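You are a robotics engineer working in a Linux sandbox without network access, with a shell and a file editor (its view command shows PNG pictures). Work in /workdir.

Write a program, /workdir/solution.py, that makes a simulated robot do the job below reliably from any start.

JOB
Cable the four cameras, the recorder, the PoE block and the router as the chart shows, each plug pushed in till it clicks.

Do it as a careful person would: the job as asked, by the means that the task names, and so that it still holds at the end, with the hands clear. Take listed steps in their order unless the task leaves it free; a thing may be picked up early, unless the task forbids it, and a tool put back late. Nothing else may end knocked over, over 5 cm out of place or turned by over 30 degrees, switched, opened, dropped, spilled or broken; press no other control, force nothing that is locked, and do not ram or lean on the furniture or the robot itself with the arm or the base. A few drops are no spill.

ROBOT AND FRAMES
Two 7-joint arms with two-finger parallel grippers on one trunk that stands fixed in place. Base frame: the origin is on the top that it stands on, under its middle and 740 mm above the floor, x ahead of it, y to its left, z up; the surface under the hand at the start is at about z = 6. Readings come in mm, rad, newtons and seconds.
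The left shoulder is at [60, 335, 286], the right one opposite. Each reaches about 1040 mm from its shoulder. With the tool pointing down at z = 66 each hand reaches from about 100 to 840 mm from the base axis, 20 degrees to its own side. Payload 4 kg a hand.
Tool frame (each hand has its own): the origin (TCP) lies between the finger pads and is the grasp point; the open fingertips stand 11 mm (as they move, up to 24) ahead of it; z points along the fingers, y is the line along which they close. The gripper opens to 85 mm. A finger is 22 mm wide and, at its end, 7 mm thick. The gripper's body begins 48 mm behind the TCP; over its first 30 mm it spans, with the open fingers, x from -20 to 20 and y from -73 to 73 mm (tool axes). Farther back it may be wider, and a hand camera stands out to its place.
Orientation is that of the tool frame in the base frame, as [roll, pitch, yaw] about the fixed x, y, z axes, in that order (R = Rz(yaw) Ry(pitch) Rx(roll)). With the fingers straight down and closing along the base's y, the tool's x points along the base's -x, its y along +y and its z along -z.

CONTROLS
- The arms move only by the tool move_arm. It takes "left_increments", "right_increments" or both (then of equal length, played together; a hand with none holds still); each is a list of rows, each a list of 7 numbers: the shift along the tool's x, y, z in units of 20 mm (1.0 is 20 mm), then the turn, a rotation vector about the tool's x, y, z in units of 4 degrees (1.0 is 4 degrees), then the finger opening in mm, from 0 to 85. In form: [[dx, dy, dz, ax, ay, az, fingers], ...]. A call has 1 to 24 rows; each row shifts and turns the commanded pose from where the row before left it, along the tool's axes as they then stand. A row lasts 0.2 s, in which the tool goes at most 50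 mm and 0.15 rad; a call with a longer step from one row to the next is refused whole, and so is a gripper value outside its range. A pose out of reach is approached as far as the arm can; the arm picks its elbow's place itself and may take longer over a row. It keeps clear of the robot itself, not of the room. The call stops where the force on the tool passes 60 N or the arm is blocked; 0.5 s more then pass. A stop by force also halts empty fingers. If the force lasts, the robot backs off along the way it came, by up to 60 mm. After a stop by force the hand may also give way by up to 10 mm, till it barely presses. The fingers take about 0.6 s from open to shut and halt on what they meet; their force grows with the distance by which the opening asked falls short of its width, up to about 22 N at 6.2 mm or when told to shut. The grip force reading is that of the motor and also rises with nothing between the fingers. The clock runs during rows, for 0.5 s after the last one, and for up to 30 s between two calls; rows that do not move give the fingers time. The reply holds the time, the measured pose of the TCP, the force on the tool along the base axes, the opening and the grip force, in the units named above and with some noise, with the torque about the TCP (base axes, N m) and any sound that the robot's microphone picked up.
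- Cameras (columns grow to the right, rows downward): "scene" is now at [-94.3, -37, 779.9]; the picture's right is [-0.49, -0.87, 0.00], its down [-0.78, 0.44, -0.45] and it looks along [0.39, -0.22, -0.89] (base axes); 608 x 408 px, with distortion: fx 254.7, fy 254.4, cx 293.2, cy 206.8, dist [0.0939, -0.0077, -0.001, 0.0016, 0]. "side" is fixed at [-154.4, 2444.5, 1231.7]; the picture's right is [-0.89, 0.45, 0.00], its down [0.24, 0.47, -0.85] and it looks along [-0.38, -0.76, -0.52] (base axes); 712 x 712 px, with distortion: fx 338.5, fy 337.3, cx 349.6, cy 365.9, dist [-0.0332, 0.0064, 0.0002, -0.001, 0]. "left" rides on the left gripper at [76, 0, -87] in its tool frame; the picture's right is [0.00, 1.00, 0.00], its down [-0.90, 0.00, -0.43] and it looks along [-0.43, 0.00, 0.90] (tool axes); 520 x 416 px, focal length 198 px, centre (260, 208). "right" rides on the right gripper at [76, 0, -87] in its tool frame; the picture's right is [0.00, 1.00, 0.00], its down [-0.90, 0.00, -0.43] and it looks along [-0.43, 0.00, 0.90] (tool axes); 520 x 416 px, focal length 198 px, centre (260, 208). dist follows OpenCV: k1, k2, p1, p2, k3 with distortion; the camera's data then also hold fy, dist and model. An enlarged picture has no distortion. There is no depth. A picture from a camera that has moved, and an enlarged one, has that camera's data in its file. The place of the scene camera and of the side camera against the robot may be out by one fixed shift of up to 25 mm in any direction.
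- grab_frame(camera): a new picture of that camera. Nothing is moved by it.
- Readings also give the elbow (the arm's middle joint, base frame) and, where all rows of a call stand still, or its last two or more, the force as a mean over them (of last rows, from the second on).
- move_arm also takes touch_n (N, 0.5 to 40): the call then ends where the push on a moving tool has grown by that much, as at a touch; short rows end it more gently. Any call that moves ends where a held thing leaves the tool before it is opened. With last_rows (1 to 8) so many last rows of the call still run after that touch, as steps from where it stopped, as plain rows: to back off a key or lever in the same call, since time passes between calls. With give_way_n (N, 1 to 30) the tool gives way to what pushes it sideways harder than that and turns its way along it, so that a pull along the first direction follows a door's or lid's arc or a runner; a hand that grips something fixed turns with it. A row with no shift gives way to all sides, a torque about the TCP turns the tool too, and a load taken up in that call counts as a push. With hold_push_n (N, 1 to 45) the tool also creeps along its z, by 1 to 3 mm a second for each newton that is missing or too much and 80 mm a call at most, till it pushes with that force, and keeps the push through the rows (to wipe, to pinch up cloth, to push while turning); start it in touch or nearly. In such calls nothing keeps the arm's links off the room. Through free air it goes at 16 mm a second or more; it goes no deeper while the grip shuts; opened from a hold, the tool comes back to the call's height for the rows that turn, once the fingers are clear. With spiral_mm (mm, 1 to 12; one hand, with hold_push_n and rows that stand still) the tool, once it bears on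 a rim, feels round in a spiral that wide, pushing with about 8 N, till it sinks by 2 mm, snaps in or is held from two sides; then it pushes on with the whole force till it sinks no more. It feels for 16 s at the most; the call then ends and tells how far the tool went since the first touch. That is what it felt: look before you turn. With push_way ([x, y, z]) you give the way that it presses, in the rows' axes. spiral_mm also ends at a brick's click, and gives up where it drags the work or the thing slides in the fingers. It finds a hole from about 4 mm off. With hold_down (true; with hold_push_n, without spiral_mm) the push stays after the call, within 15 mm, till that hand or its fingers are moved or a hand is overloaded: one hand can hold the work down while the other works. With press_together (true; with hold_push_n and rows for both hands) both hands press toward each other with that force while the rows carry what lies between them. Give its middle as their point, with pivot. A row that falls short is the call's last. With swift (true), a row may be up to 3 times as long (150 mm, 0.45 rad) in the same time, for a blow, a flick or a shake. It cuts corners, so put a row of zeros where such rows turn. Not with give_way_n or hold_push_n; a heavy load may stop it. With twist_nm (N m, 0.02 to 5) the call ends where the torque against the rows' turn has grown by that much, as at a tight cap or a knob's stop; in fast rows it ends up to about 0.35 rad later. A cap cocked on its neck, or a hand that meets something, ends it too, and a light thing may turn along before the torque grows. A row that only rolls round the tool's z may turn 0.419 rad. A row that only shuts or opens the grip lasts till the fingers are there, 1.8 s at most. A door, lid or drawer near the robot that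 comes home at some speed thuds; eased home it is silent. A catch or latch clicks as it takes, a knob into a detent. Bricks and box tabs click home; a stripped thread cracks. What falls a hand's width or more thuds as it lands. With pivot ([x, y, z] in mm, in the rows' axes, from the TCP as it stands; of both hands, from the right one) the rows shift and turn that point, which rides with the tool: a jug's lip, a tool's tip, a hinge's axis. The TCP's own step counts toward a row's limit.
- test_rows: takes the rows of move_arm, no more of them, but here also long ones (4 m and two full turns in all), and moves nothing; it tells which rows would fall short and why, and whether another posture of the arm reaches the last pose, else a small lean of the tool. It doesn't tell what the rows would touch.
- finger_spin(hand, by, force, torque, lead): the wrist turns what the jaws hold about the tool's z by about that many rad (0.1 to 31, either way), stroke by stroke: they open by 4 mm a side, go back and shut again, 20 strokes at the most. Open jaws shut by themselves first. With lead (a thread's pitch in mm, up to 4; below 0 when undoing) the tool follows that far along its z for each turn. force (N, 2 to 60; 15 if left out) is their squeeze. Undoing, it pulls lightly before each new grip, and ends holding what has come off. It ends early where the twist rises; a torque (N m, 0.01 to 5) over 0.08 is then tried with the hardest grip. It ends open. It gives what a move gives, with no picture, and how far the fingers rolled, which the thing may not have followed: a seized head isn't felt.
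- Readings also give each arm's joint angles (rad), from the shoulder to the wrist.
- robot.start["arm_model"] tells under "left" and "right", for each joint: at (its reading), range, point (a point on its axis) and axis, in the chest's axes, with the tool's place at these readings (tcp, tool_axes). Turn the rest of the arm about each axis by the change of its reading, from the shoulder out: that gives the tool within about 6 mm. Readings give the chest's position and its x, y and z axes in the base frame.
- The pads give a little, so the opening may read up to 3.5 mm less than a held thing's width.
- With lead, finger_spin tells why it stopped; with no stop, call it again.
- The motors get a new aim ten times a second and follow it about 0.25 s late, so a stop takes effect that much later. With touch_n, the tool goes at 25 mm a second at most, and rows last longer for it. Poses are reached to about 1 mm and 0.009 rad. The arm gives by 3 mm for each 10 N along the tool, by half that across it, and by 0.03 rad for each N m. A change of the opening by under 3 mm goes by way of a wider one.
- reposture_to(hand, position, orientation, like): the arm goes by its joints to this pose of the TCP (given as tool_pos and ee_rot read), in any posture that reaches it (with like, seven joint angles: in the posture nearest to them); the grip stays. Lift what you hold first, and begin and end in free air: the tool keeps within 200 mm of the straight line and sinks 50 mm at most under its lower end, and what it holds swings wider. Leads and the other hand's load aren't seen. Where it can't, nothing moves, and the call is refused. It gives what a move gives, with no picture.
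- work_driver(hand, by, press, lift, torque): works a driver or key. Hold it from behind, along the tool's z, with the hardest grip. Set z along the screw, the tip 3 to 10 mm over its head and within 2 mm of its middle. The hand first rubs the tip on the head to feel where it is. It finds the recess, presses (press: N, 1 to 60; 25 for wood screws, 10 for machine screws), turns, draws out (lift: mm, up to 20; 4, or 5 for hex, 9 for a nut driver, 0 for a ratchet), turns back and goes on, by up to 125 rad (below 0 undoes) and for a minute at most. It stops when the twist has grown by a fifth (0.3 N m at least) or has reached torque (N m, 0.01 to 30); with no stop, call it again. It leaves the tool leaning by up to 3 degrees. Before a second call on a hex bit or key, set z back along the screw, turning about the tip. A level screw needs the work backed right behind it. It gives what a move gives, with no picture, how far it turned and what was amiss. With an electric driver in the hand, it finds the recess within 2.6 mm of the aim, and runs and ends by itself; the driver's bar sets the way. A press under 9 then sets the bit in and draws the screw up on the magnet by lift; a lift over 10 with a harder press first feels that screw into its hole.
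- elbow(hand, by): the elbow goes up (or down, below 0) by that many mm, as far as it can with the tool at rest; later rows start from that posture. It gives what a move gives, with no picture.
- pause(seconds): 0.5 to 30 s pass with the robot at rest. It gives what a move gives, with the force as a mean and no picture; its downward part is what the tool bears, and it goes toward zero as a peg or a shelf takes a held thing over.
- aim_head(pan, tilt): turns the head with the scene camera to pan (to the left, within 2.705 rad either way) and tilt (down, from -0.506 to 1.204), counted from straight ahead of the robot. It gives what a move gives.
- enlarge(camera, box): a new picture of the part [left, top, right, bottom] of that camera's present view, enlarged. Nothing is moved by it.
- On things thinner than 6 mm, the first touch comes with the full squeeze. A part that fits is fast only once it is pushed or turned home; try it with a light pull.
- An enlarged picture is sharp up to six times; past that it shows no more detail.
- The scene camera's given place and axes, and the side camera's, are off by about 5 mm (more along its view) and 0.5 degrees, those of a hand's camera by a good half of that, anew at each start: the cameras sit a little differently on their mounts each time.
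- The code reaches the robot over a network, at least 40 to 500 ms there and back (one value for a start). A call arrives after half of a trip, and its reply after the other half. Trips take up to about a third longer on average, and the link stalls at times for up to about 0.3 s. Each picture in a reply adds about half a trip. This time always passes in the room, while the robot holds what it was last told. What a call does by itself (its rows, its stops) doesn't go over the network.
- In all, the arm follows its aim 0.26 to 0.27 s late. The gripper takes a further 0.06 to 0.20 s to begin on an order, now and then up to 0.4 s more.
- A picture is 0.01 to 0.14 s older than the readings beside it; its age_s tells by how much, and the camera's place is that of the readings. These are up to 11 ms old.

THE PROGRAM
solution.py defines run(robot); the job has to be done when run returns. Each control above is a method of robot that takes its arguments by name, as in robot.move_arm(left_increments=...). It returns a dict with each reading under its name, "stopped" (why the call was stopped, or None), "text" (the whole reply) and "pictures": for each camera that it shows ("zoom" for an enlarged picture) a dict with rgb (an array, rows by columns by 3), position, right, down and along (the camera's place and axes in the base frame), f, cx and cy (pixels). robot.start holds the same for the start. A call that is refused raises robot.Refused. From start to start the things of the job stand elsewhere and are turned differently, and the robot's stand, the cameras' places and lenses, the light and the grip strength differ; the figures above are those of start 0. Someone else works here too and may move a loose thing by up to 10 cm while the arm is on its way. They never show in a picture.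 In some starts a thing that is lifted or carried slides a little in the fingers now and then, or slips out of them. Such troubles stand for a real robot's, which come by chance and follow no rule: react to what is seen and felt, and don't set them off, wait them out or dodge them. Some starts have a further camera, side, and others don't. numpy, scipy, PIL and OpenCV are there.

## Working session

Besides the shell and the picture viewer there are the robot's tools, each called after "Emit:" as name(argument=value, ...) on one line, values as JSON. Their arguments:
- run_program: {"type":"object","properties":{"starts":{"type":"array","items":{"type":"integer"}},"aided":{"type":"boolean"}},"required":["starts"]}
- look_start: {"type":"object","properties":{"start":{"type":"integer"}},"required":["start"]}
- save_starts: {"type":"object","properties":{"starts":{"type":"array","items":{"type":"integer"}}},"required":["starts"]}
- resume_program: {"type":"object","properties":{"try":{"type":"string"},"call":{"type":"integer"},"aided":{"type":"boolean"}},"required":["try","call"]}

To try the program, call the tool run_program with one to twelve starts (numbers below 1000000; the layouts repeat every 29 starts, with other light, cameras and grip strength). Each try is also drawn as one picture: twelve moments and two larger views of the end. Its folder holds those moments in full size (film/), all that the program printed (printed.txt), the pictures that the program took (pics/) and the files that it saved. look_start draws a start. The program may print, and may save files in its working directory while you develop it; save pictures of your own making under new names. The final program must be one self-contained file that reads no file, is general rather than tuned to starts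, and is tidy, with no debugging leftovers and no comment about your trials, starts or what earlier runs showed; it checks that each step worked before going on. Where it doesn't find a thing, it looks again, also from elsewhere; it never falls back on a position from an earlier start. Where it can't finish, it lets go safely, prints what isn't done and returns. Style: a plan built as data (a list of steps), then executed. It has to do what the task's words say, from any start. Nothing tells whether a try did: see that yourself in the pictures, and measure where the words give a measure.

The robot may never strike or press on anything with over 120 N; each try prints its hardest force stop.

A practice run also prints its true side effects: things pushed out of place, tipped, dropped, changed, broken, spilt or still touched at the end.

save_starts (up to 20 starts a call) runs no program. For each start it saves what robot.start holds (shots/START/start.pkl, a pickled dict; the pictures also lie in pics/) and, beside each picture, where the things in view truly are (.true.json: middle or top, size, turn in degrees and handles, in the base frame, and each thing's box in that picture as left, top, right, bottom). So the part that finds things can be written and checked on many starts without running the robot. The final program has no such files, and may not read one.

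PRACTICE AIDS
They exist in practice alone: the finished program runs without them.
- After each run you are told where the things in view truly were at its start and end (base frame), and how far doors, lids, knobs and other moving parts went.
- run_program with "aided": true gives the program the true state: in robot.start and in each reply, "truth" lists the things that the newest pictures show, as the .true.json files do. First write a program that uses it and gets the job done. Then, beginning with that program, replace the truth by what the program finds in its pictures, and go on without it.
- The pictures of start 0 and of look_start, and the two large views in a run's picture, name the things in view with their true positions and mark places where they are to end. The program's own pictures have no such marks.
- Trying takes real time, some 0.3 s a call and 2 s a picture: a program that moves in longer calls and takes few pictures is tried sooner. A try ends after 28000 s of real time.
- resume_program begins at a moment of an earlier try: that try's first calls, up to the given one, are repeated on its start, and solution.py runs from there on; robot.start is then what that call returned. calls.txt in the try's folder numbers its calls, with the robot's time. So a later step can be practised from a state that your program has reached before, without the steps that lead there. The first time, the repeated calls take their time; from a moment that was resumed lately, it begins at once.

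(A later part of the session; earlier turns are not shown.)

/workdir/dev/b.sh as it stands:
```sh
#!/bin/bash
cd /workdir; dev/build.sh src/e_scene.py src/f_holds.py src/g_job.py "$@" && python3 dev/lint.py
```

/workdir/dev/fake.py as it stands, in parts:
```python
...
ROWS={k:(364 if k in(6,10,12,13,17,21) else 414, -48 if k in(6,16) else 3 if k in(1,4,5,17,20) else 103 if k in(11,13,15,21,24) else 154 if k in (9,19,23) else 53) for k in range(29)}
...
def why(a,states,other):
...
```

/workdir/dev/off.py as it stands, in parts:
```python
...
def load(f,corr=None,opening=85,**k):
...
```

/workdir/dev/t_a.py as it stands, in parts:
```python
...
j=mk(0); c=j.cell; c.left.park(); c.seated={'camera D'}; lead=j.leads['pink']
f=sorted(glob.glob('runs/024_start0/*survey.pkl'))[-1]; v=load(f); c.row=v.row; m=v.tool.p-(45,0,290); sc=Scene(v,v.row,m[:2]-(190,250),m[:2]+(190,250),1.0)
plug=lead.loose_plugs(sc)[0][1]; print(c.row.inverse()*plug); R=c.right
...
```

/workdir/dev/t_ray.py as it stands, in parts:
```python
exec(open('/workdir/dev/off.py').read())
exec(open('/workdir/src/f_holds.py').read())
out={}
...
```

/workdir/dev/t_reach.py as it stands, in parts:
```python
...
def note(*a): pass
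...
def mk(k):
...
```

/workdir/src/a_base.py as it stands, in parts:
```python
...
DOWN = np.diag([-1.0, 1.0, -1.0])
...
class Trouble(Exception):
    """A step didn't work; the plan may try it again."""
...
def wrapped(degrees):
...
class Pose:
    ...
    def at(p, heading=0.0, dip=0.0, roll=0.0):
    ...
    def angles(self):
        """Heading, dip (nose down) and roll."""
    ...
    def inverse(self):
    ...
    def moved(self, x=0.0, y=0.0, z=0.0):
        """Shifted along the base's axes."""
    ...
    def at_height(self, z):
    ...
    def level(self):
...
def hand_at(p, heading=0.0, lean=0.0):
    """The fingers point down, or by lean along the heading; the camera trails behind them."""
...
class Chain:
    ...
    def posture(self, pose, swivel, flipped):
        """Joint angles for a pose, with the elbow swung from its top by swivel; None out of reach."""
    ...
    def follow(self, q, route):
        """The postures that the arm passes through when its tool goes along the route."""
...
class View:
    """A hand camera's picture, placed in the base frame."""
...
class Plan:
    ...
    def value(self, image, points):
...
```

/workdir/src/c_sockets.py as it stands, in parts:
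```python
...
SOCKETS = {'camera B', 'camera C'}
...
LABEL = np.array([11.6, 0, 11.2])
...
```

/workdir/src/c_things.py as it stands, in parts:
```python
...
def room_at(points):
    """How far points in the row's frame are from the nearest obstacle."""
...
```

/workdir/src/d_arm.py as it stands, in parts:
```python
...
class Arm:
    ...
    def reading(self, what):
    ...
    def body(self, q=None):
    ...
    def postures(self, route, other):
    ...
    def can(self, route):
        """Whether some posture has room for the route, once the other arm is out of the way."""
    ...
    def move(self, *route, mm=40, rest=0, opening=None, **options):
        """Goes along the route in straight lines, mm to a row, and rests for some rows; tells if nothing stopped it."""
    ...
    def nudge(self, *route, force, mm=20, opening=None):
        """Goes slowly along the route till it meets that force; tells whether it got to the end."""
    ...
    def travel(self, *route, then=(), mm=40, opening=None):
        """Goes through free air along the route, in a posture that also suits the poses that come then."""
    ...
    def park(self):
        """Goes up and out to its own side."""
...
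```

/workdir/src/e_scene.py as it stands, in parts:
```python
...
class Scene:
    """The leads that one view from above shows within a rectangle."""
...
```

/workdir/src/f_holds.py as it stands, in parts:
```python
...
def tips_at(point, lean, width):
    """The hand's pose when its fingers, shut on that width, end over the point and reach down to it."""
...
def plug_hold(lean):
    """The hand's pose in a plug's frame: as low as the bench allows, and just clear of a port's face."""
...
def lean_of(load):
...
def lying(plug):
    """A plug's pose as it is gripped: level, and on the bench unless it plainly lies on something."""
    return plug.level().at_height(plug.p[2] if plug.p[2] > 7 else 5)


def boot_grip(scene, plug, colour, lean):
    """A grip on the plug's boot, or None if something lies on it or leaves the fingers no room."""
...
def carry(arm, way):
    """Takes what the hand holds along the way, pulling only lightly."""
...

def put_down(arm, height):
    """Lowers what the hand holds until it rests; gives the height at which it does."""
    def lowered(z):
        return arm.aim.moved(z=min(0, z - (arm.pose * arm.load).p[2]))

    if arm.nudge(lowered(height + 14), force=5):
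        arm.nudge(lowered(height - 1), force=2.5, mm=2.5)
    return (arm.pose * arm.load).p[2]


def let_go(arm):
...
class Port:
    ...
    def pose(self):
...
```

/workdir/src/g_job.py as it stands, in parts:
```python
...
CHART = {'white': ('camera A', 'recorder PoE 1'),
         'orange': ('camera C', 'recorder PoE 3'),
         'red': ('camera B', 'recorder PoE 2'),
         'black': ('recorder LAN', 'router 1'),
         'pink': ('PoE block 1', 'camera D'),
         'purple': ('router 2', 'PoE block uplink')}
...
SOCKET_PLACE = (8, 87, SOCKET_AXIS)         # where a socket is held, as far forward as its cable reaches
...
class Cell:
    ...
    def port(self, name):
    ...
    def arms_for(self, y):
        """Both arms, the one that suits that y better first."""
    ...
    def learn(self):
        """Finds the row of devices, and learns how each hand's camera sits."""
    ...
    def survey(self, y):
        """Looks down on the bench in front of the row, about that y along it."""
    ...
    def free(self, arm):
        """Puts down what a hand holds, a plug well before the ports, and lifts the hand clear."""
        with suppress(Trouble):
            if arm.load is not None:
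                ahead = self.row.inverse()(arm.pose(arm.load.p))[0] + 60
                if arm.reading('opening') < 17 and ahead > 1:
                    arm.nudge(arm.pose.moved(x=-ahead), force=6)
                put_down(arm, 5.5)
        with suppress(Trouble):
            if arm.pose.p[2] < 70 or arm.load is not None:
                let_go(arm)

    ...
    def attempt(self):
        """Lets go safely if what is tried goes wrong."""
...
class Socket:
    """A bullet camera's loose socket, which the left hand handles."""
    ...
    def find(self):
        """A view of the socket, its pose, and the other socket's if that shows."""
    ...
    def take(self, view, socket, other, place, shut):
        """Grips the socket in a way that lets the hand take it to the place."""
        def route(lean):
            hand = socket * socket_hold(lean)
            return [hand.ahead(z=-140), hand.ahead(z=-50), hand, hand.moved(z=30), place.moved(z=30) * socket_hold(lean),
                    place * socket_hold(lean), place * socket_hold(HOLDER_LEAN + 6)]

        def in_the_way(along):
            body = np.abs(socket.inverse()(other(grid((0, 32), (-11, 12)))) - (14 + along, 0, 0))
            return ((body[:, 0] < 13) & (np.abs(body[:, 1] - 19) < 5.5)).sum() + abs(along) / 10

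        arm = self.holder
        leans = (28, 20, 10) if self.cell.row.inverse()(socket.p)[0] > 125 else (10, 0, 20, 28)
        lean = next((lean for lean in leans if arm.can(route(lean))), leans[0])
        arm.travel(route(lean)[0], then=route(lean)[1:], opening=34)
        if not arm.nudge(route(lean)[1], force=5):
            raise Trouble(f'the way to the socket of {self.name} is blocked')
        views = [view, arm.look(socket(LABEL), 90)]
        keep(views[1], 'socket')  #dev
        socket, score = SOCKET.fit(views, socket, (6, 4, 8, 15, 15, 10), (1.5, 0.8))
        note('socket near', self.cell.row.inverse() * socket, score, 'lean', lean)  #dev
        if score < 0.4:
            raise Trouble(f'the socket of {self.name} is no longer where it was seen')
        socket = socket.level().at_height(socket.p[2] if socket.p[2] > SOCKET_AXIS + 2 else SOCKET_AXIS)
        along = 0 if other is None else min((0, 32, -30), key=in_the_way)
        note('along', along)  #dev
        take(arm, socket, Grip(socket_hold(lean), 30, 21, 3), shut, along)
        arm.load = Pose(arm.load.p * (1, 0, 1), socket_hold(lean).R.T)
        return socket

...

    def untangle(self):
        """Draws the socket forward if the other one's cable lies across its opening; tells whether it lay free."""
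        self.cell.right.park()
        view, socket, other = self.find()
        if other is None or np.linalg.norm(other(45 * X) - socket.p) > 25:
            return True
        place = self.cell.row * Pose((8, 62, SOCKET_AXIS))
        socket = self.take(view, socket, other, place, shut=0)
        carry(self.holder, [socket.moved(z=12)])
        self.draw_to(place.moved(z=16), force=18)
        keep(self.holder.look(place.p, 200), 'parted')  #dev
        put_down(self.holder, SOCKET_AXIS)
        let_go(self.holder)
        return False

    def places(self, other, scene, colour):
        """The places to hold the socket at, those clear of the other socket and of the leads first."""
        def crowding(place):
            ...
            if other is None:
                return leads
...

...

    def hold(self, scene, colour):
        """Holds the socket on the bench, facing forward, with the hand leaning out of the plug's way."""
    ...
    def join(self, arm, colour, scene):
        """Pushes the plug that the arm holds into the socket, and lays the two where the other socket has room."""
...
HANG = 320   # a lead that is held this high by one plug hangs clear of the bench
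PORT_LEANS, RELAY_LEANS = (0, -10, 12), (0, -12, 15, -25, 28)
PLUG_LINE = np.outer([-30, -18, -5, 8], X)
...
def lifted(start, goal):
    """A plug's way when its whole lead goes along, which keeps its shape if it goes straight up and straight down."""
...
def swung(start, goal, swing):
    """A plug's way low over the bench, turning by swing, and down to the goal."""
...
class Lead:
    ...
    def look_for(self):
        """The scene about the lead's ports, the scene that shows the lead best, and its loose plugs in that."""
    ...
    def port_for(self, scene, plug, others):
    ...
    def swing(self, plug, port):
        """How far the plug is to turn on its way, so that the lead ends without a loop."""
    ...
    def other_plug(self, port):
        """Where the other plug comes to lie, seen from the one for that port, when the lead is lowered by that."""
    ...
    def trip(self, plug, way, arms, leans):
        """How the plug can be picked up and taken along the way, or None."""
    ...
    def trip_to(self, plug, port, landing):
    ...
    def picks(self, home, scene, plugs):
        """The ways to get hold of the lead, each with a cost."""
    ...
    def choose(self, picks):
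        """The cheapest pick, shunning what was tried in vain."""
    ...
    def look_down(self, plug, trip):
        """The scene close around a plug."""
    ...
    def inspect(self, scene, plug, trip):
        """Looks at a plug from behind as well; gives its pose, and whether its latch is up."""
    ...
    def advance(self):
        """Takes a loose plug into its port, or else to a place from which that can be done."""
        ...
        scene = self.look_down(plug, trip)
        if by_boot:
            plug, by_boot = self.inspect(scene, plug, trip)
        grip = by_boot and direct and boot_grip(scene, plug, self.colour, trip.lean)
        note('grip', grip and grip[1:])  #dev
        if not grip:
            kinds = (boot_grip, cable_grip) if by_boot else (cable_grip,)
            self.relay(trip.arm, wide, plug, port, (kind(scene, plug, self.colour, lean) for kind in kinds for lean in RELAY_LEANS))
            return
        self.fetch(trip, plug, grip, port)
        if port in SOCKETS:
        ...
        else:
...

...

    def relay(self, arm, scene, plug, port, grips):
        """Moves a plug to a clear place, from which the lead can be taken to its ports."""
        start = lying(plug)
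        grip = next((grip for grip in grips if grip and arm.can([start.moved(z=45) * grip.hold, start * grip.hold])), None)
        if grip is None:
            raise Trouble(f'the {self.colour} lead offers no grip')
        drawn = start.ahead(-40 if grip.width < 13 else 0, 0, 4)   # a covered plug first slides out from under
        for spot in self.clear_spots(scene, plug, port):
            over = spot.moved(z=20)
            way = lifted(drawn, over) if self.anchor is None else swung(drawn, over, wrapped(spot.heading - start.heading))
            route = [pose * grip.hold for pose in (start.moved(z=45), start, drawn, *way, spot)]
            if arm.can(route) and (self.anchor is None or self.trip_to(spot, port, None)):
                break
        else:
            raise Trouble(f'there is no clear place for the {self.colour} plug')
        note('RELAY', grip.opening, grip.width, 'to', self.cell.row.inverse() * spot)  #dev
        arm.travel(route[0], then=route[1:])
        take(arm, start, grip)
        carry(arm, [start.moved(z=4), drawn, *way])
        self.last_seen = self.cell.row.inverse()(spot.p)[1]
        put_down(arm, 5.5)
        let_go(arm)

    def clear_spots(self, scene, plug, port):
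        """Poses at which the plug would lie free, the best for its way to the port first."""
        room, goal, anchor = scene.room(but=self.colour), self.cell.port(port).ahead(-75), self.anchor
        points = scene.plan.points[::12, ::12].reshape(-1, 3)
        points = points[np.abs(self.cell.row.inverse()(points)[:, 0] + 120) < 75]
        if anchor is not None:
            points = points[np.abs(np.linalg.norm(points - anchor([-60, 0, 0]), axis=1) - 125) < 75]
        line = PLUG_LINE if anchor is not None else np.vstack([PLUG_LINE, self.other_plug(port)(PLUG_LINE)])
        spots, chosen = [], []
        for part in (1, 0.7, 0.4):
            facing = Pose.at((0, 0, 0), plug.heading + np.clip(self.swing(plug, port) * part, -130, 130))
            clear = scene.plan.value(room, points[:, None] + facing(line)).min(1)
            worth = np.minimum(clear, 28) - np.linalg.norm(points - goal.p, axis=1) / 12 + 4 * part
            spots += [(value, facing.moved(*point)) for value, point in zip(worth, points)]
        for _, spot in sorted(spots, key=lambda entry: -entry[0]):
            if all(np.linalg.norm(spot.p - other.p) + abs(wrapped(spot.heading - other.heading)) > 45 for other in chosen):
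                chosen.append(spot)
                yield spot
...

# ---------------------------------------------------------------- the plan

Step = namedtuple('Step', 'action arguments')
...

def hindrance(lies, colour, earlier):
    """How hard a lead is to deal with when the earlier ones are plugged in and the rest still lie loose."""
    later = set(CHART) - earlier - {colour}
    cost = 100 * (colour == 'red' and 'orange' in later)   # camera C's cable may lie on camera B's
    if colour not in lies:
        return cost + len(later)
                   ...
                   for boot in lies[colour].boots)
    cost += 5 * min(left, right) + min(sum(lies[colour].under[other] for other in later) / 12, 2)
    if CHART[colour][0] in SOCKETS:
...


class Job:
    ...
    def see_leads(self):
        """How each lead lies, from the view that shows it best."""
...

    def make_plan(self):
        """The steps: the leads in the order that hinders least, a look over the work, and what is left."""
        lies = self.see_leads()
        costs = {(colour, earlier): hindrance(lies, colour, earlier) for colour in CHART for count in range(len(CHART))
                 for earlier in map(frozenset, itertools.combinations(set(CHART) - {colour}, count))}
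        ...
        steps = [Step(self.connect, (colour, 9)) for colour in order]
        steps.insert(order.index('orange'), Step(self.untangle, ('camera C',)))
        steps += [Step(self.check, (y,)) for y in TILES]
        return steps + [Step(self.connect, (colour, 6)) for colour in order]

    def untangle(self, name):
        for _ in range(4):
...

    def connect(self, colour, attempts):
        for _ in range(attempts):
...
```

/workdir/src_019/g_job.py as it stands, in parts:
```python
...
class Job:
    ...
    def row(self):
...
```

```bash
cd /workdir; grep -h "socket near" runs/024_start0/log.txt runs/024_start9/log.txt | cut -c1-90
cp -r src src_024
python3 - <<'E'
import re
def sub(path, old, new, n=1):
    s=open(path).read(); assert s.count(old)>=1, (path, old[:50]); assert s.count(old)==n, (s.count(old), old[:50]); open(path,'w').write(s.replace(old,new))
f='src/f_holds.py'; g='src/g_job.py'; e='src/e_scene.py'
sub(f,'''    """A plug's pose as it is gripped: level, and on the bench unless it plainly lies on something."""
    return plug.level().at_height(plug.p[2] if plug.p[2] > 7 else 5)
''','''    """A plug's pose as it is gripped: flat on the bench, unless it plainly lies on something or its cable does."""
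    dip = np.clip(plug.angles[1], -5, 25) * (abs(plug.angles[1]) > 5)
    return Pose.at(plug.p, plug.heading, dip).at_height(max(plug.p[2] if plug.p[2] > 7 else 5, 4 + dip / 3))
''')
sub(f,'''def put_down(arm, height):''','''def rise(arm):
    """Lifts an empty hand clear, backing out of any cable that it has caught."""
    start = arm.aim
    for x, y in ((0, 0), (30, 0), (-30, 30), (-30, -30)):
        if arm.nudge(start.moved(x, y), start.moved(x, y).at_height(max(start.p[2], 150)), force=8):
            return
        arm.nudge(start, force=8, opening=40)


def put_down(arm, height):''')
sub(g,'''        with suppress(Trouble):
            if arm.pose.p[2] < 70 or arm.load is not None:
                let_go(arm)
''','''        with suppress(Trouble):
            if arm.load is not None or arm.pose.p[2] < 70:
                arm.grip(min(85, max(arm.opening, arm.reading('opening') + 9)))
                arm.load = None
            if arm.pose.p[2] < 140:
                rise(arm)
''')
# sockets
s=open(g).read()
a=s.index('    def untangle(self):'); b=s.index('    def places(self, other')
s=s[:a]+'''    def find_free(self):
        """Finds the socket, and slides it to the middle of its lane if the fingers have no room beside it."""
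        arm, to_row = self.holder, self.cell.row.inverse()
        for _ in range(3):
            view, socket, other = self.find()
            if room_at(to_row(socket([(x, y, 15) for x in (3, 25) for y in (-27, 27)]))).min() > 1:
                break
            self.slide(socket)
        return view, socket, other

    def slide(self, socket):
        arm, top = self.holder, socket * tips_at(LABEL + 2 * X, 0, 0)
        arm.travel(top.moved(z=50), opening=0)
        arm.nudge(top.moved(z=8), force=4)
        arm.nudge(top.moved(z=-4), force=3, mm=2.5)
        note('slide from', arm.pose.p - top.p)  #dev
        arm.move(arm.aim.moved(y=np.copysign(32, SOCKET_PLACE[1] - self.cell.row.inverse()(socket.p)[1])), mm=3, hold_push_n=4)
        note('slid', arm.pose.p - top.p, arm.reading('contact_force'))  #dev
        arm.nudge(arm.pose.moved(z=40), force=8)

'''+s[b:]
a=s.index('    def untangle(self, name):'); b=s.index('    def connect(self')
s=s[:a]+s[b:]
open(g,'w').write(s)
sub(g,'''        view, socket, other = self.find()
        places =''','''        view, socket, other = self.find_free()
        places =''')
sub(g,'''        leans = (28, 20, 10) if self.cell.row.inverse()(socket.p)[0] > 125 else (10, 0, 20, 28)
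        lean = next((lean for lean in leans if arm.can(route(lean))), leans[0])
''','''        leans = (20, 28, 10) if self.cell.row.inverse()(socket.p)[0] > 125 else (10, 0, 20)
        lean = next((lean for lean in leans if arm.can(route(lean))), leans[0])
''')
sub(g,'''def hindrance(lies, colour, earlier):
    """How hard a lead is to deal with when the earlier ones are plugged in and the rest still lie loose."""
    later = set(CHART) - earlier - {colour}
    cost = 100 * (colour == 'red' and 'orange' in later)   # camera C's cable may lie on camera B's
''','''def hindrance(lies, front, colour, earlier):
    """How hard a lead is to deal with when the earlier ones are plugged in and the rest still lie loose."""
    later = set(CHART) - earlier - {colour}
    cost = 100 * (CHART[colour][0] in SOCKETS and any(front in CHART[other] for other in later))
''')
sub(g,"min(sum(lies[colour].under[other] for other in later) / 12, 2)","min(sum(lies[colour].under[other] for other in later) / 8, 5)")
sub(g,'''        lies = self.see_leads()
        costs = {(colour, earlier): hindrance(lies, colour, earlier)''','''        lies, front = self.see_leads(), self.front_socket()
        costs = {(colour, earlier): hindrance(lies, front, colour, earlier)''')
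sub(g,'''        steps.insert(order.index('orange'), Step(self.untangle, ('camera C',)))
''','')
sub(g,'''    def make_plan(self):''','''    def front_socket(self):
        """The loose socket that lies in the other one's way."""
        with suppress(Trouble):
            self.cell.right.park()
            _, socket, other = Socket(self.cell, 'camera B').find()
            if other is None or socket.p[0] < other.p[0]:
                return 'camera B'
        return 'camera C'

    def make_plan(self):''')
# relay, flip, spots
s=open(g).read()
a=s.index('    def relay(self'); b=s.index('# ---------------------------------------------------------------- the plan')
s=s[:a]+'''    def relay(self, arm, scene, plug, port, grips):
        """Moves a plug to a clear place, from which the lead can be taken to its ports."""
        def way(spot):
            over = spot.moved(z=20)
            return lifted(start, over) if self.anchor is None else swung(start, over, wrapped(spot.heading - start.heading))

        start = lying(plug)
        headings = [plug.heading + np.clip(self.swing(plug, port) * part, -130, 130) for part in (1, 0.7, 0.4)]
        spots = self.clear_spots(scene, port, headings)
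        if self.anchor is not None:
            spots.sort(key=lambda spot: self.trip_to(spot, port, None) is None)
        self.lay(arm, start, grips, ((spot, way(spot)) for spot in spots))
        put_down(arm, 5.5)
        let_go(arm)

    def turn_over(self, arm, scene, plug, port, grips):
        """Lifts the lead by a plug, tips that up, and lays the lead on its back along the row."""
        def way(spot):
            ahead = Pose.at(spot.ahead(-220).p, spot.heading + 180)
            tipped = Pose.at(spot.p, ahead.heading, -100)
            return [*lifted(start, ahead)[:-1], Pose(ahead.p, tipped.R).at_height(HANG - 30),
                    Pose(spot.ahead(-110).p, tipped.R).at_height(205), tipped.at_height(90)]

        start = lying(plug)
        spots = self.clear_spots(scene, self.ports[port == self.ports[0]], (90, -90))
        self.lay(arm, start, grips, ((spot, way(spot)) for spot in spots))
        arm.grip(40)
        arm.load = None
        arm.nudge(arm.aim.ahead(z=-60), force=8)
        arm.move(arm.aim.at_height(200))
        arm.travel(hand_at(arm.aim.p, arm.aim.inverse().R[1, 0] * 0 + (arm.aim * Pose(R=DOWN)).heading))

    def lay(self, arm, start, grips, ways):
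        """Takes a plug along the first of the ways for which one of the grips will do."""
        grips = [grip for grip in grips if grip]
        grips = list(itertools.islice((grip for grip in grips if arm.can([start.moved(z=45) * grip.hold, start * grip.hold])), 3))
        for (spot, way), grip in ((way, grip) for way in ways for grip in grips):
            route = [pose * grip.hold for pose in (start.moved(z=45), start, *way)]
            if arm.can(route):
                note('RELAY', grip.opening, grip.width, lean_of(grip.hold.inverse()), 'to', self.cell.row.inverse() * spot, len(way))  #dev
                arm.travel(route[0], then=route[1:])
                take(arm, start, grip)
                self.last_seen = self.cell.row.inverse()(spot.p)[1]
                carry(arm, way)
                return
        raise Trouble(f'the {self.colour} plug cannot be laid elsewhere')

    def clear_spots(self, scene, port, headings):
        """Poses at which the plug would lie free, the best for its way to the port first."""
        room, goal, anchor = scene.room(but=self.colour), self.cell.port(port).ahead(-75), self.anchor
        points = scene.plan.points[::12, ::12].reshape(-1, 3)
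        points = points[np.abs(self.cell.row.inverse()(points)[:, 0] + 120) < 75]
        if anchor is not None:
            points = points[np.abs(np.linalg.norm(points - anchor([-60, 0, 0]), axis=1) - 125) < 75]
        line = PLUG_LINE if anchor is not None else np.vstack([PLUG_LINE, self.other_plug(port)(PLUG_LINE)])
        spots, chosen = [], []
        for rank, heading in enumerate(headings):
            facing = Pose.at((0, 0, 0), heading)
            clear = scene.plan.value(room, points[:, None] + facing(line)).min(1)
            worth = np.minimum(clear, 28) - np.linalg.norm(points - goal.p, axis=1) / 12 - 1.2 * rank
            spots += [(value, facing.moved(*point)) for value, point in zip(worth, points)]
        for _, spot in sorted(spots, key=lambda entry: -entry[0]):
            if len(chosen) < 24 and all(np.linalg.norm(spot.p - other.p) + abs(wrapped(spot.heading - other.heading)) > 45
                                        for other in chosen):
                chosen.append(spot)
        return chosen


'''+s[b:]
open(g,'w').write(s)
E
cat dev/t_reach.py; cat dev/fake.py | head -60
```

```text
 327.9 socket near <111.7 80.3 10.9 | 0.2 2.2 -0.1> 0.8 lean 10
 461.0 socket near <113.4 80.7 9.3 | 6.5 1.6 0.7> 0.81 lean 10
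exec(open('/workdir/dev/fake.py').read())
for p in('f_holds','g_job'): exec(compile(open(f'/workdir/src/{p}.py').read(),p,'exec'))
def note(*a): pass
sys.path.insert(0,'/workdir/dev'); from lay import things
import time
rows=pickle.load(open('/workdir/dev/rows.pkl','rb'))
def mk(k):
    r=Fake(k); r.start.update(r.r); j=Job(r); j.cell.row=Pose.at((*ROWS[k],0)); return j
def plugs_of(k,c):
    T=things(k); pl=[T.get(f'{w} {c} patch plug') for w in('first','second')]
    if None in pl:
        t=T.get(f'{c} patch lead')
        if not t: return None
        P=np.array(t['corners'])[:,:2]; P=P[np.argsort(-P[:,0])]; f=P[:2]; b=P[2:4] if len(P)==4 else P[-2:]
        if len(P)==8: f=P[[0,2]]; b=P[[4,6]]
        d=f.mean(0)-b.mean(0); h=np.degrees(np.arctan2(d[1],d[0])); ps=[Pose.at((*p,5),h).ahead(45) for p in f]
    else: ps=[Pose.at((*p['centre'][:2],5),wrapped(2*(pl[0]['yaw']+90))/2) for p in pl]
    return sorted(ps,key=lambda p:-p.p[1])
if __name__=='__main__':
  for k in map(int,sys.argv[1:]):
    j=mk(k); c=j.cell; out=[]; t=time.time()
    for col,lead in j.leads.items():
        ps=plugs_of(k,col)
        if not ps: continue
        s=col[:3]+':'
        for plug,port in zip(ps,lead.ports):
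            if not lead.is_due(port): s+=' -'; continue
            tr=lead.trip_to(plug,port,c.port(port).ahead(-TIP-20).at_height(45))
            if tr: s+=f' {tr.arm.name[0]}{tr.lean}'
            else:
                tr=lead.trip(plug,[],c.arms_for(plug.p[1]),RELAY_LEANS); s+=f' ({tr.arm.name[0]}{tr.lean})' if tr else ' XX'
        out.append(s)
    print(k,ROWS[k],' | '.join(out),round(time.time()-t),flush=True)
exec(open('/workdir/dev/off.py').read())
ROWS={k:(364 if k in(6,10,12,13,17,21) else 414, -48 if k in(6,16) else 3 if k in(1,4,5,17,20) else 103 if k in(11,13,15,21,24) else 154 if k in (9,19,23) else 53) for k in range(29)}
class Fake:
    class Refused(Exception): pass
    def __init__(s,k):
        s.start=dict(pickle.load(open(f'/workdir/shots/{k}/start.pkl','rb'))); s.r=dict(s.start); s.r['stopped']=None
        s.ch={h:Chain(s.start['arm_model'][h],np.array(s.start['chest position'])) for h in('left','right')}
        for h in s.ch: s.put(h,np.array(s.r[h+'_joint angles']))
        s.rep=0
    def put(s,h,q):
        t=s.ch[h].forward(q)[2]; s.r[h+'_joint angles']=q; s.r[h+'_tool_pos']=t.p; s.r[h+'_ee_rot']=Rotation.from_matrix(t.R).as_euler('xyz')
    def move_arm(s,**a):
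        for h in s.ch:
            if h+'_increments' in a:
                q=s.r[h+'_joint angles']; t=s.ch[h].forward(q)[2]; route=[]
                for r in a[h+'_increments']:
                    t=t*Pose(np.array(r[:3])*20,Rotation.from_rotvec(np.radians(np.array(r[3:6])*4)).as_matrix()); route.append(t); s.r['time']+=.2
                for q,*_ in s.ch[h].follow(q,route): pass
                s.put(h,q)
        return dict(s.r)
    def reposture_to(s,hand,position,orientation,like):
        s.r['time']+=3+3*np.abs(np.array(like)-s.r[hand+'_joint angles']).max(); s.rep+=1
        s.put(hand,np.array(like)); return dict(s.r)
class FCell:
    def __init__(s,k):
        s.robot=Fake(k); s.reply=dict(s.robot.r); s.row=Pose.at((*ROWS[k],0))
        s.left,s.right=Arm(s,'left'),Arm(s,'right'); s.left.other,s.right.other=s.right,s.left
    def call(s,c,**a):
        s.reply=getattr(s.robot,c)(**a); return s.reply
def why(a,states,other):
    worst={}
    for q,points,tool,miss in states:
        body=balls(points,tool); c=a.cell.row.inverse()(body[2:,:3])[:,None]
        g=np.linalg.norm(np.maximum(np.maximum(OBSTACLES[:,:3]-c,c-OBSTACLES[:,3:6]),0),axis=2)-body[2:,3:]-OBSTACLES[:,6]; H=len(HAND_BALLS)
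        jl=200*np.minimum(q-a.chain.low,a.chain.high-q)-5
        d={'mast':gap_between(body[2:],MAST_BALLS)-10,'other':gap_between(body[2:],np.vstack([other,a.other.pedestal()]))-10,'own':gap_between(body[-H-4:],a.pedestal())-10,'miss':40-10*miss,'j%d'%(jl.argmin()+1):jl.min(),'link-ob%d'%g[:-H].min(0).argmin():g[:-H].min()-20,'hand-ob%d'%g[-H:].min(0).argmin():g[-H:].min()+10}
        for k,v in d.items(): worst[k]=min(worst.get(k,99),v)
    return {k:round(v) for k,v in worst.items() if v<20}
```

```bash
cd /workdir; python3 - <<'E'
def sub(path, old, new, n=1):
    s=open(path).read(); assert s.count(old)==n, (s.count(old), old[:50]); open(path,'w').write(s.replace(old,new))
g='src/g_job.py'
sub(g,'''        arm.travel(hand_at(arm.aim.p, arm.aim.inverse().R[1, 0] * 0 + (arm.aim * Pose(R=DOWN)).heading))
''','')
sub(g,"Pose.at(spot.p, ahead.heading, -100)","Pose.at(spot.p, ahead.heading, -95)")
sub(g,'''        if by_boot:
            plug, by_boot = self.inspect(scene, plug, trip)
        grip = by_boot and direct and boot_grip(scene, plug, self.colour, trip.lean)
        note('grip', grip and grip[1:])  #dev
        if not grip:
''','''        if by_boot:
            plug, by_boot = self.inspect(scene, plug, trip)
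            if not by_boot and self.anchor is None:
                self.turn_over(trip.arm, wide, plug, port, (boot_grip(scene, plug, self.colour, lean) for lean in FLIP_LEANS))
                return
        grip = by_boot and direct and boot_grip(scene, plug, self.colour, trip.lean)
        note('grip', grip and grip[1:])  #dev
        if not grip:
''')
sub(g,"PORT_LEANS, RELAY_LEANS = (0, -10, 12), (0, -12, 15, -25, 28)","PORT_LEANS, RELAY_LEANS, FLIP_LEANS = (0, -10, 12), (0, -12, 15, -25, 28), (-40, -25)")
E
dev/b.sh
cat > dev/t_flip.py <<'E'
__name__='x'
exec(open('/workdir/dev/t_reach.py').read())
k=int(sys.argv[1]); j=mk(k); c=j.cell
def way(start,spot):
    ahead = Pose.at(spot.ahead(-220).p, spot.heading + 180)
    tipped = Pose.at(spot.p, ahead.heading, -95)
    return [*lifted(start, ahead)[:-1], Pose(ahead.p, tipped.R).at_height(HANG - 30), Pose(spot.ahead(-110).p, tipped.R).at_height(205), tipped.at_height(90)]
print('grip feasibility (x,y,heading): arm/lean')
for x in(-60,-170):
  for y in(-560,-400,-250,-100,50,200):
    s=f'{x},{y}: '
    for h in(0,45,90,-45,-90,180):
        st=c.row*Pose.at((x,y,5),h); r=''
        for a in(c.left,c.right):
            r+=next((f'{a.name[0]}{-l}' for l in(-40,-25) if a.can([st.moved(z=45)*plug_hold(l),st*plug_hold(l),st.at_height(HANG)*plug_hold(l)])),'...')
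        s+=f' {h}:{r}'
    print(s,flush=True)
print('flip feasibility')
for x in(-60,-170):
  for y in(-500,-350,-200,-50,100,250):
    s=f'{x},{y}: '
    for h in(90,-90):
        sp=c.row*Pose.at((x,y,5),h); r=''
        for a in(c.left,c.right):
            r+=''.join(f'{a.name[0]}{-l}' if a.can([p*plug_hold(l) for p in way(sp,sp)[2:]]) else '...' for l in(-40,-25))
        s+=f' {h}:{r}'
    print(s,flush=True)
E
time python3 dev/t_flip.py 0
```

```text
undefined set()
unused defs set()
unknown self/arm attrs set()
unused globals set()
grip feasibility (x,y,heading): arm/lean
-60,-560:  0:...r25 45:...r40 90:...r40 -45:...... -90:...... 180:......
-60,-400:  0:...r25 45:...r40 90:...r40 -45:...r40 -90:...r25 180:......
-60,-250:  0:...r25 45:l40r25 90:l40r40 -45:...r40 -90:...r40 180:l40...
-60,-100:  0:l25r25 45:l40r25 90:l40r25 -45:...r40 -90:...r40 180:l40r40
-60,50:  0:l25r25 45:l40... 90:l40... -45:l25r40 -90:l40r40 180:l25r40
-60,200:  0:l25... 45:l25... 90:l40... -45:l40r40 -90:l40r40 180:...r40
-170,-560:  0:...r40 45:...r40 90:...... -45:...... -90:...... 180:......
-170,-400:  0:...r40 45:...r40 90:...r40 -45:...r40 -90:...... 180:......
-170,-250:  0:l25r40 45:l40r40 90:l40r40 -45:...r40 -90:...... 180:l40...
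-170,-100:  0:l40r40 45:l40r25 90:l25r40 -45:l25r40 -90:l25... 180:l25r25
-170,50:  0:l40r40 45:l40... 90:...... -45:l25r40 -90:l40r40 180:...r40
-170,200:  0:l40... 45:l25... 90:...... -45:l40r40 -90:l40r40 180:......
flip feasibility
-60,-500:  90:............ -90:............
-60,-350:  90:............ -90:............
-60,-200:  90:.........r25 -90:............
-60,-50:  90:............ -90:............
-60,100:  90:............ -90:l40l25......
-60,250:  90:l40l25...... -90:l40l25......
-170,-500:  90:............ -90:............
-170,-350:  90:............ -90:............
-170,-200:  90:............ -90:............
-170,-50:  90:............ -90:............
-170,100:  90:............ -90:............
-170,250:  90:............ -90:l40.........
real	0m33.510s
user	0m33.141s
sys	0m0.256s
```

```bash
cd /workdir; cat > dev/t_flip.py <<'E'
__name__='x'
exec(open('/workdir/dev/t_reach.py').read())
k=int(sys.argv[1]); j=mk(k); c=j.cell
def way(start,spot):
    ahead = Pose.at(spot.ahead(-220).p, spot.heading + 180)
    tipped = Pose.at(spot.p, ahead.heading, -95)
    return [*lifted(start, ahead)[:-1], Pose(ahead.p, tipped.R).at_height(HANG - 30), Pose(spot.ahead(-110).p, tipped.R).at_height(205), tipped.at_height(90)]
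for x,y,h,a in((-120,-350,-90,c.right),(-120,-100,90,c.right),(-120,-100,-90,c.right),(-120,-100,-90,c.left),(-120,-100,90,c.left),(-120,100,90,c.left),(-120,-350,90,c.right),(-120,-350,-90,c.left)):
    sp=c.row*Pose.at((x,y,5),h); route=[p*plug_hold(-40) for p in way(sp,sp)[2:]]
    other=a.other.body(a.other.chain.posture(hand_at(a.other.rest),0,True))
    ps=a.postures(route,other)
    print(x,y,h,a.name,[None if (q:=a.chain.posture(p,0,False)) is None else round(q[3],2) for p in route], ps and (round(ps[0][0]),why(a,a.chain.follow(ps[0][1],route),other)))
print(c.left.chain.low,c.left.chain.high,c.left.chain.lengths,c.left.chain.shoulder)
E
time python3 dev/t_flip.py 0
```

```text
-120 -350 -90 right [np.float64(1.29), np.float64(2.35), np.float64(2.39), np.float64(2.23)] (-33, {'j6': 12, 'link-ob0': -51, 'j4': 17})
-120 -100 90 right [np.float64(2.03), np.float64(1.85), np.float64(1.61), np.float64(1.22)] (21, {})
-120 -100 -90 right [None, np.float64(2.11), np.float64(2.41), np.float64(2.56)] []
-120 -100 -90 left [np.float64(2.1), np.float64(1.57), np.float64(1.25), np.float64(0.69)] (-5, {'j6': -4})
-120 -100 90 left [None, np.float64(1.89), np.float64(2.25), np.float64(2.49)] []
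-120 100 90 left [np.float64(0.54), np.float64(2.28), np.float64(2.49), np.float64(2.5)] (-58, {'other': -7, 'j6': -57, 'j5': -311})
-120 -350 90 right [np.float64(1.5), np.float64(2.31), np.float64(2.28), np.float64(2.07)] (-360, {'link-ob0': -66, 'hand-ob0': -30, 'j5': -212})
-120 -350 -90 left [np.float64(1.94), None, None, None] (-35, {'mast': -66, 'other': -54, 'miss': -13485, 'j4': -4622, 'link-ob3': -12, 'j6': -210, 'link-ob2': -66, 'hand-ob2': -30, 'j3': -2484, 'link-ob13': -66, 'hand-ob13': -30, 'j7': -4783})
[-3.05 -2.2  -3.05  0.03 -3.05 -2.04 -3.05] [3.05 2.2  3.05 2.53 3.05 2.04 3.05] [420.81 314.35 309.5 ] [ 60.1 330.  285.8]
real	0m3.455s
user	0m3.481s
sys	0m0.148s
```

```bash
cd /workdir; cat > dev/t_flip.py <<'E'
__name__='x'
exec(open('/workdir/dev/t_reach.py').read())
k=int(sys.argv[1]); j=mk(k); c=j.cell; print(ROWS[k])
def way(spot):
    ahead = Pose.at(spot.ahead(-190).p, spot.heading + 180)
    return [ahead.at_height(HANG), Pose.at(spot.ahead(-90).p, ahead.heading,-60).at_height(200), Pose.at(spot.p, ahead.heading, -92).at_height(80)]
for h in(60,90,120,150,-150,-120,-90,-60):
  print('spot heading',h)
  for x in(-40,-100,-160,-220):
    s=f'{x:5}: '
    for y in range(300,-560,-60):
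        sp=c.row*Pose.at((x,y,5),h); r=''
        ax=c.row.inverse()(sp.ahead(-190).p)
        if not(-270<ax[0]<-30 and -600<ax[1]<330): s+='     '; continue
        for a in(c.left,c.right):
            r+=next((f'{a.name[0]}{-l//10}' for l in(-25,-40) if a.can([p*plug_hold(l) for p in way(sp)])),'..')
        s+=' '+r
    print(s,flush=True)
E
(python3 dev/t_flip.py 0 > /tmp/f0 &  python3 dev/t_flip.py 13 > /tmp/f13; wait); paste /tmp/f0 /tmp/f13 | expand -t 86
```

```text
(414, 53)                                                                             (364, 103)
spot heading 60                                                                       spot heading 60
  -40:  .... .... .... .... .... .... .... .... .... .... .... .... ....                -40:  .... .... .... .... .... .... l2.. .... .... .... .... .... ....          
 -100:  .... .... .... .... .... l2.. .... .... .... .... .... .... ....               -100:  .... .... .... .... l4.. l2.. .... .... .... .... .... .... ....          
 -160:  .... .... .... .... .... .... .... .... .... .... .... .... ....               -160:  .... .... .... .... .... l2.. .... .... .... .... .... .... ....          
 -220:                                                                                 -220:                                                                            
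spot heading 90                                                                       spot heading 90
  -40:  .... .... .... .... .... .... ..r4 ..r4 ..r2 ..r2 .... ....                     -40:  .... .... .... .... .... .... .... ..r4 ..r2 ..r2 .... ....               
 -100:  l2.. l2.. l2.. l2.. .... .... ..r4 ..r2 ..r2 ..r2 .... ....                    -100:  l2.. l2.. l2.. .... .... .... ..r4 ..r4 .... .... .... ....               
 -160:  l2.. l2.. .... .... .... ..r4 .... ..r4 ..r2 .... .... ....                    -160:  l4.. .... .... .... .... .... .... .... .... .... .... ....               
 -220:  .... .... .... .... .... .... .... .... .... .... .... ....                    -220:  .... .... .... .... .... .... .... .... .... .... .... ....               
spot heading 120                                                                      spot heading 120
  -40:                                                                                  -40:                                                                            
 -100:                                                                                 -100:                                                                            
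 -160:  .... .... .... .... .... .... ..r4 ..r2 ..r2 ..r2 .... .... ....               -160:  .... .... .... .... .... .... .... ..r4 ..r2 ..r2 .... .... ....          
 -220:  .... .... .... .... .... .... .... ..r4 ..r2 .... .... .... ....               -220:  .... .... .... .... .... .... .... .... .... .... .... .... ....          
spot heading 150                                                                      spot heading 150
  -40:                                                                                  -40:                                                                            
 -100:                                                                                 -100:                                                                            
 -160:                                                                                 -160:                                                                            
 -220:  .... .... .... .... ..r4 ..r2 .... .... .... .... .... .... .... ....          -220:  .... .... .... .... .... .... .... .... .... .... .... .... .... ....     
spot heading -150                                                                     spot heading -150
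  -40:                                                                                  -40:                                                                            
 -100:                                                                                 -100:                                                                            
 -160:                                                                                 -160:                                                                            
 -220:            .... .... .... .... l2.. l2.. .... .... .... .... .... .... ....     -220:            .... .... .... .... .... .... l4.. .... .... .... .... .... ....
spot heading -120                                                                     spot heading -120
  -40:                                                                                  -40:                                                                            
 -100:                                                                                 -100:                                                                            
 -160:                 l2.. l2.. l2.. .... .... .... .... .... .... .... .... ....     -160:                 .... l2.. l2.. l4.. .... .... .... .... .... .... .... ....
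 -220:                 l4.. l4.. l4.. .... .... .... .... .... .... .... .... ....     -220:                 .... .... .... .... .... .... .... .... .... .... .... ....
spot heading -90                                                                      spot heading -90
  -40:                 l2.. l2.. l4.. l4.. .... .... ..r2 ..r4 .... .... .... ....      -40:                 l2.. l2.. l2.. l2.. l4.. .... ..r2 .... .... .... .... ....
 -100:                 l2.. l2.. l2.. l4.. .... .... ..r2 ..r4 .... .... .... ....     -100:                 l2.. l2.. l2.. l2.. l4.. .... .... .... .... .... .... ....
 -160:                 .... l2.. l2.. l4.. .... .... .... .... .... .... .... ....     -160:                 .... .... .... .... .... .... .... .... .... .... .... ....
 -220:                 .... .... .... .... .... .... .... .... .... .... .... ....     -220:                 .... .... .... .... .... .... .... .... .... .... .... ....
spot heading -60                                                                      spot heading -60
  -40:                 l4.. .... .... .... .... ..r4 ..r4 ..r4 .... .... .... ....      -40:                 .... .... .... .... .... .... ..r4 ..r4 .... .... .... ....
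 -100:                 .... .... .... .... ..r2 ..r2 ..r2 ..r2 .... .... .... ....     -100:                 .... .... .... .... .... ..r2 ..r2 ..r2 .... .... .... ....
 -160:                 .... .... .... .... ..r2 ..r2 ..r2 ..r2 .... .... .... ....     -160:                 .... .... .... .... .... ..r2 ..r2 ..r2 .... .... .... ....
 -220:                                                                                 -220:                                                                            
```

```bash
cd /workdir; python3 - <<'E'
def sub(path, old, new, n=1):
    s=open(path).read(); assert s.count(old)==n, (s.count(old), old[:50]); open(path,'w').write(s.replace(old,new))
g='src/g_job.py'
s=open(g).read()
a=s.index('    def relay(self'); b=s.index('# ---------------------------------------------------------------- the plan')
s=s[:a]+'''    def relay(self, scene, plug, port, grips):
        """Moves a plug to a clear place, from which the lead can be taken to its ports."""
        def way(spot):
            over = spot.moved(z=20)
            return lifted(start, over) if self.anchor is None else swung(start, over, wrapped(spot.heading - start.heading))

        start, points = lying(plug), scene.plan.points[::12, ::12].reshape(-1, 3)
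        points = points[np.abs(self.cell.row.inverse()(points)[:, 0] + 120) < 75]
        if self.anchor is not None:
            points = points[np.abs(np.linalg.norm(points - self.anchor([-60, 0, 0]), axis=1) - 125) < 75]
        headings = [plug.heading + np.clip(self.swing(plug, port) * part, -130, 130) for part in (1, 0.7, 0.4)]
        spots = self.clear_spots(scene, port, points, headings)[:24]
        if self.anchor is not None:
            spots = itertools.chain((spot for spot in spots if self.trip_to(spot, port, None)), spots)
        arm = self.lay(start, grips, map(way, spots))
        if arm is None:
            raise Trouble(f'the {self.colour} plug cannot be laid elsewhere')
        put_down(arm, 5.5)
        let_go(arm)

    def turn_over(self, plug, port, grips):
        """Lifts the lead by a plug, tips that up, and lays the lead on its back; tells whether a hand could."""
        def way(spot):
            over, heading = spot.ahead(-190).p, spot.heading + 180
            return [*lifted(start, Pose.at(over, heading))[:-1], Pose.at((over + spot.p) / 2, heading, -60).at_height(200),
                    Pose.at(spot.p, heading, -92).at_height(80)]

        start, points = lying(plug), self.cell.row([(x, y, 5) for x in (-100, -160) for y in range(-270, 100, 30)])
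        spots = self.clear_spots(self.cell.survey(-80), self.ports[port == self.ports[0]], points, (105, -105, -60))
        arm = self.lay(start, grips, map(way, spots))
        if arm is not None:
            arm.grip(40)
            arm.load = None
            arm.nudge(arm.aim.ahead(z=-50), arm.aim.ahead(z=-50).at_height(170), force=8)
        return arm is not None

    def lay(self, start, grips, ways):
        """Takes a plug along the first of the ways for which an arm and a grip will do; gives that arm, if any."""
        hands = ((arm, grip) for grip in grips if grip for arm in self.cell.arms_for(start.p[1]))
        hands = list(itertools.islice((hand for hand in hands if hand[0].can([start * hand[1].hold])), 4))
        for way in ways if hands else ():
            for arm, grip in hands:
                route = [pose * grip.hold for pose in (start.moved(z=45), start, *way)]
                if arm.can(route):
                    note('RELAY', arm.name, grip.opening, grip.width, lean_of(grip.hold.inverse()), 'to', self.cell.row.inverse() * way[-1])  #dev
                    arm.other.park()
                    arm.travel(arm.pose.at_height(max(arm.pose.p[2], 110)), route[0].at_height(110), then=route)
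                    arm.move(route[0], opening=grip.opening)
                    take(arm, start, grip)
                    self.last_seen = self.cell.row.inverse()(way[-1].p)[1]
                    carry(arm, way)
                    return arm
        return None

    def clear_spots(self, scene, port, points, headings):
        """Poses, unlike each other, for the plug to lie at: first those that are free and near its port."""
        room, goal = scene.room(but=self.colour), self.cell.port(port).ahead(-75)
        line = PLUG_LINE if self.anchor is not None else np.vstack([PLUG_LINE, self.other_plug(port)(PLUG_LINE)])
        spots, chosen = [], []
        for rank, heading in enumerate(headings):
            facing = Pose.at((0, 0, 0), heading)
            clear = scene.plan.value(room, points[:, None] + facing(line)).min(1)
            worth = np.minimum(clear, 28) - np.linalg.norm(points - goal.p, axis=1) / 12 - 1.2 * rank
            spots += [(value, facing.moved(*point)) for value, point in zip(worth, points)]
        for _, spot in sorted(spots, key=lambda entry: -entry[0]):
            if all(np.linalg.norm(spot.p - other.p) + abs(wrapped(spot.heading - other.heading)) > 45 for other in chosen):
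                chosen.append(spot)
        return chosen


'''+s[b:]
open(g,'w').write(s)
sub(g,'''            if not by_boot and self.anchor is None:
                self.turn_over(trip.arm, wide, plug, port, (boot_grip(scene, plug, self.colour, lean) for lean in FLIP_LEANS))
                return
''','''            grips = (boot_grip(scene, plug, self.colour, lean) for lean in FLIP_LEANS)
            if not by_boot and self.anchor is None and self.turn_over(plug, port, grips):
                return
''')
sub(g,"self.relay(trip.arm, wide, plug,","self.relay(wide, plug,")
E
cat > src/z_exp.py <<'E'


CAP = 560
def run(robot):
    job = Job(robot); cell = job.cell
    cell.learn()
    cell.right.park()
    _, b, c = Socket(cell, 'camera B').find()
    tangled = c is not None and np.linalg.norm(b.p - c.p) < 60
    note('TANGLED', tangled)
    if tangled:
        scene = cell.survey(110)
        for name in ('camera B', 'camera C'):
            for _ in range(2):
                with cell.attempt():
                    s = Socket(cell, name); s.hold(scene, 'red'); note('HELD', name)
                    let_go(cell.left)
                    if name == 'camera B':
                        _, so, _ = s.find()
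                        if cell.row.inverse()(so.p)[1] > 87:
                            top = so * tips_at(LABEL + 2 * X, 0, 0); arm = cell.left
                            arm.travel(top.moved(z=50), opening=0); arm.nudge(top.moved(z=8), force=4); arm.nudge(top.moved(z=-4), force=3, mm=2.5)
                            arm.move(arm.aim.moved(y=20), mm=3, hold_push_n=4); arm.nudge(arm.pose.moved(z=40), force=8)
                    break
        with cell.attempt():
            s = Socket(cell, 'camera C'); _, so, _ = s.find(); s.slide(so); s.find()
    def grab(lead):
        home, wide, plugs = lead.look_for()
        lead.tried = []
        pick = lead.choose(p for p in lead.picks(home, wide, plugs) if p.by_boot)
        trip = pick.trip or lead.trip(pick.plug, [], cell.arms_for(pick.plug.p[1]), RELAY_LEANS)
        if trip is None: raise Trouble('no reach')
        scene = lead.look_down(pick.plug, trip)
        plug, up = lead.inspect(scene, pick.plug, trip)
        note('LATCH', lead.colour, up)
        return pick, trip, scene, plug
    if not tangled:
        for colour in ('white', 'black', 'white', 'black'):
            with cell.attempt():
                lead = job.leads[colour]
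                pick, trip, scene, plug = grab(lead)
                grip = boot_grip(scene, plug, colour, trip.lean)
                if not grip: raise Trouble('no grip')
                take(trip.arm, lying(plug), grip)
                goal = cell.row * Pose((-70, 120 if colour == 'white' else -470, 5))
                carry(trip.arm, lifted(plug, goal)[:-1])
                trip.arm.grip(30); trip.arm.load = None; lead.last_seen = cell.row.inverse()(goal.p)[1]
                note('DROPPED', colour)
        for colour in ('white', 'black'):
            with cell.attempt(): grab(job.leads[colour])
    for colour in ('red', 'purple'):
        lead = job.leads[colour]
        with cell.attempt():
            pick, trip, scene, plug = grab(lead)
            note('FLIPPED', lead.turn_over(plug, pick.port, (boot_grip(scene, plug, colour, lean) for lean in FLIP_LEANS)))
            lead.tried = []
            for _ in range(2):
                with cell.attempt(): lead.advance()
            break
    note('END')
E
dev/b.sh src/z_exp.py
```

```text
undefined set()
unused defs set()
unknown self/arm attrs set()
unused globals set()
```

```bash
cd /workdir; cat dev/off.py | head -30; cat > dev/t_lay2.py <<'E'
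__name__='x'
exec(open('/workdir/dev/t_reach.py').read())
import glob
def note(*a):
    if a[0] in('RELAY','   reposture'): print(*a)
k=0; j=mk(k); c=j.cell
f=sorted(glob.glob('runs/024_start0/*survey.pkl'))[1]
d=pickle.load(open(f,'rb')); v=View(d['pic'],d['opening'],Pose(*d['corr']),d['shift']); row=Pose(*d['row']); c.row=row
m=row([-130,-160,0]); sc=Scene(v,row,m[:2]-(190,250),m[:2]+(190,250),1.0)
c.survey=lambda y: sc
def take(arm,thing,grip): arm.move(thing*grip.hold); arm.load=arm.pose.inverse()*thing
def put_down(a,h): pass
for col in('red','purple'):
  lead=j.leads[col]
  for s,p in sc.plugs(col):
    port=lead.port_for(sc,p,[]); t=time.time()
    print(col,row.inverse()*p, lead.turn_over(p,port,(boot_grip(sc,p,col,l) for l in FLIP_LEANS)), time.time()-t); t=time.time()
    lead.relay(sc,p,port,(kind(sc,p,col,l) for kind in(boot_grip,cable_grip) for l in RELAY_LEANS)); print(time.time()-t)
E
python3 dev/t_lay2.py
```

```text
import sys,pickle,glob,json,os
sys.path.insert(0,'/workdir')
import numpy as np
np.set_printoptions(precision=2,suppress=True,linewidth=170)
src=''.join(open(f'/workdir/src/{p}.py').read() for p in os.environ.get('PARTS','a_base b_pattern c_things c_plugs c_sockets d_arm').split())
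exec(compile(src,'parts','exec'))
def note(*a): 
    if VERB[0]: print(*a)
VERB=[False]
def load(f,corr=None,opening=85,**k):
    d=pickle.load(open(f,'rb'))
    v=View(d['pic'],d.get('opening',opening),corr if corr is not None else Pose(*d['corr']),d.get('shift',np.zeros(3))); v.d=d; v.name=f
    if d.get('row') is not None: v.row=Pose(*d['row'])
    return v
from PIL import Image, ImageDraw
def cal_run(r,h,row):
    vs=[load(f'/workdir/runs/{r}/{h}_cal{i}.pkl',Pose()) for i in range(4)]
    px=[find_marks(v,row) for v in vs]
    def un(x): return Pose(x[:3],Rotation.from_rotvec(np.radians(x[3:6])).as_matrix()),Pose.at([*x[6:8],x[9]],x[8])
    def mis(x):
        c,P=un(x); out=[x[:3]/3,x[3:6]/.3,x[9:]/1.5]
        for v,p in zip(vs,px):
            v.camera=v.given*c; out.append((v.project(P(RECORDER_MARKS))-p).ravel()/.15)
        return np.concatenate(out)
    return un(least_squares(mis,[0]*6+[*row.p[:2],0,0]).x)
def patch(v,frame,o,ex,ey,w,h,res,step=5,label=''):
    """ortho patch; o = local point at top-left, ex/ey unit local directions"""
    i,j=np.meshgrid(np.arange(int(w/res)),np.arange(int(h/res)))
    o,ex,ey=map(lambda a:np.array(a,float),(o,ex,ey))
    P=frame(o+i[...,None]*res*ex+j[...,None]*res*ey)
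RELAY right 28 13 -40.0 to <-160.0 -90.0 80.8 | 104.9 -88.0 -180.0>
   reposture right [-0.09  0.82 -0.74  1.74  0.05  1.28  2.33] 2 36.016579944593445
red <-120.9 -180.4 5.8 | -10.0 -0.0 0.0> True 3.650313377380371
RELAY right 28 13 0.0 to <-115.7 22.0 25.8 | -0.0 -0.0 0.0>
1.360694408416748
red <-133.5 -269.7 5.8 | -9.3 -0.0 0.0> False 0.1836864948272705
RELAY left 19 13 0.0 to <-103.9 -98.0 25.8 | -0.0 -0.0 0.0>
5.33072829246521
RELAY right 28 13 -25.0 to <-160.0 -210.0 80.8 | 104.9 -88.0 -180.0>
   reposture right [ 0.19  0.6  -0.46  1.82 -0.05  1.1   2.41] 2 38.73050283153349
purple <-101.0 -154.7 5.8 | -8.1 -0.0 0.0> True 4.940107822418213
RELAY right 28 13 -12.0 to <-140.2 -326.0 25.8 | -0.0 -0.0 0.0>
   reposture right [ 0.2   0.47 -0.56  1.97  0.11  0.9   2.2 ] 2 7.994051296192598
3.9862992763519287
RELAY right 28 13 -40.0 to <-100.0 -60.0 80.8 | 104.9 -88.0 -180.0>
purple <-88.1 -64.1 5.8 | -8.7 -0.0 0.0> True 8.095754384994507
RELAY right 28 13 0.0 to <-140.1 -218.0 25.8 | -0.0 -0.0 0.0>
1.4477026462554932
```

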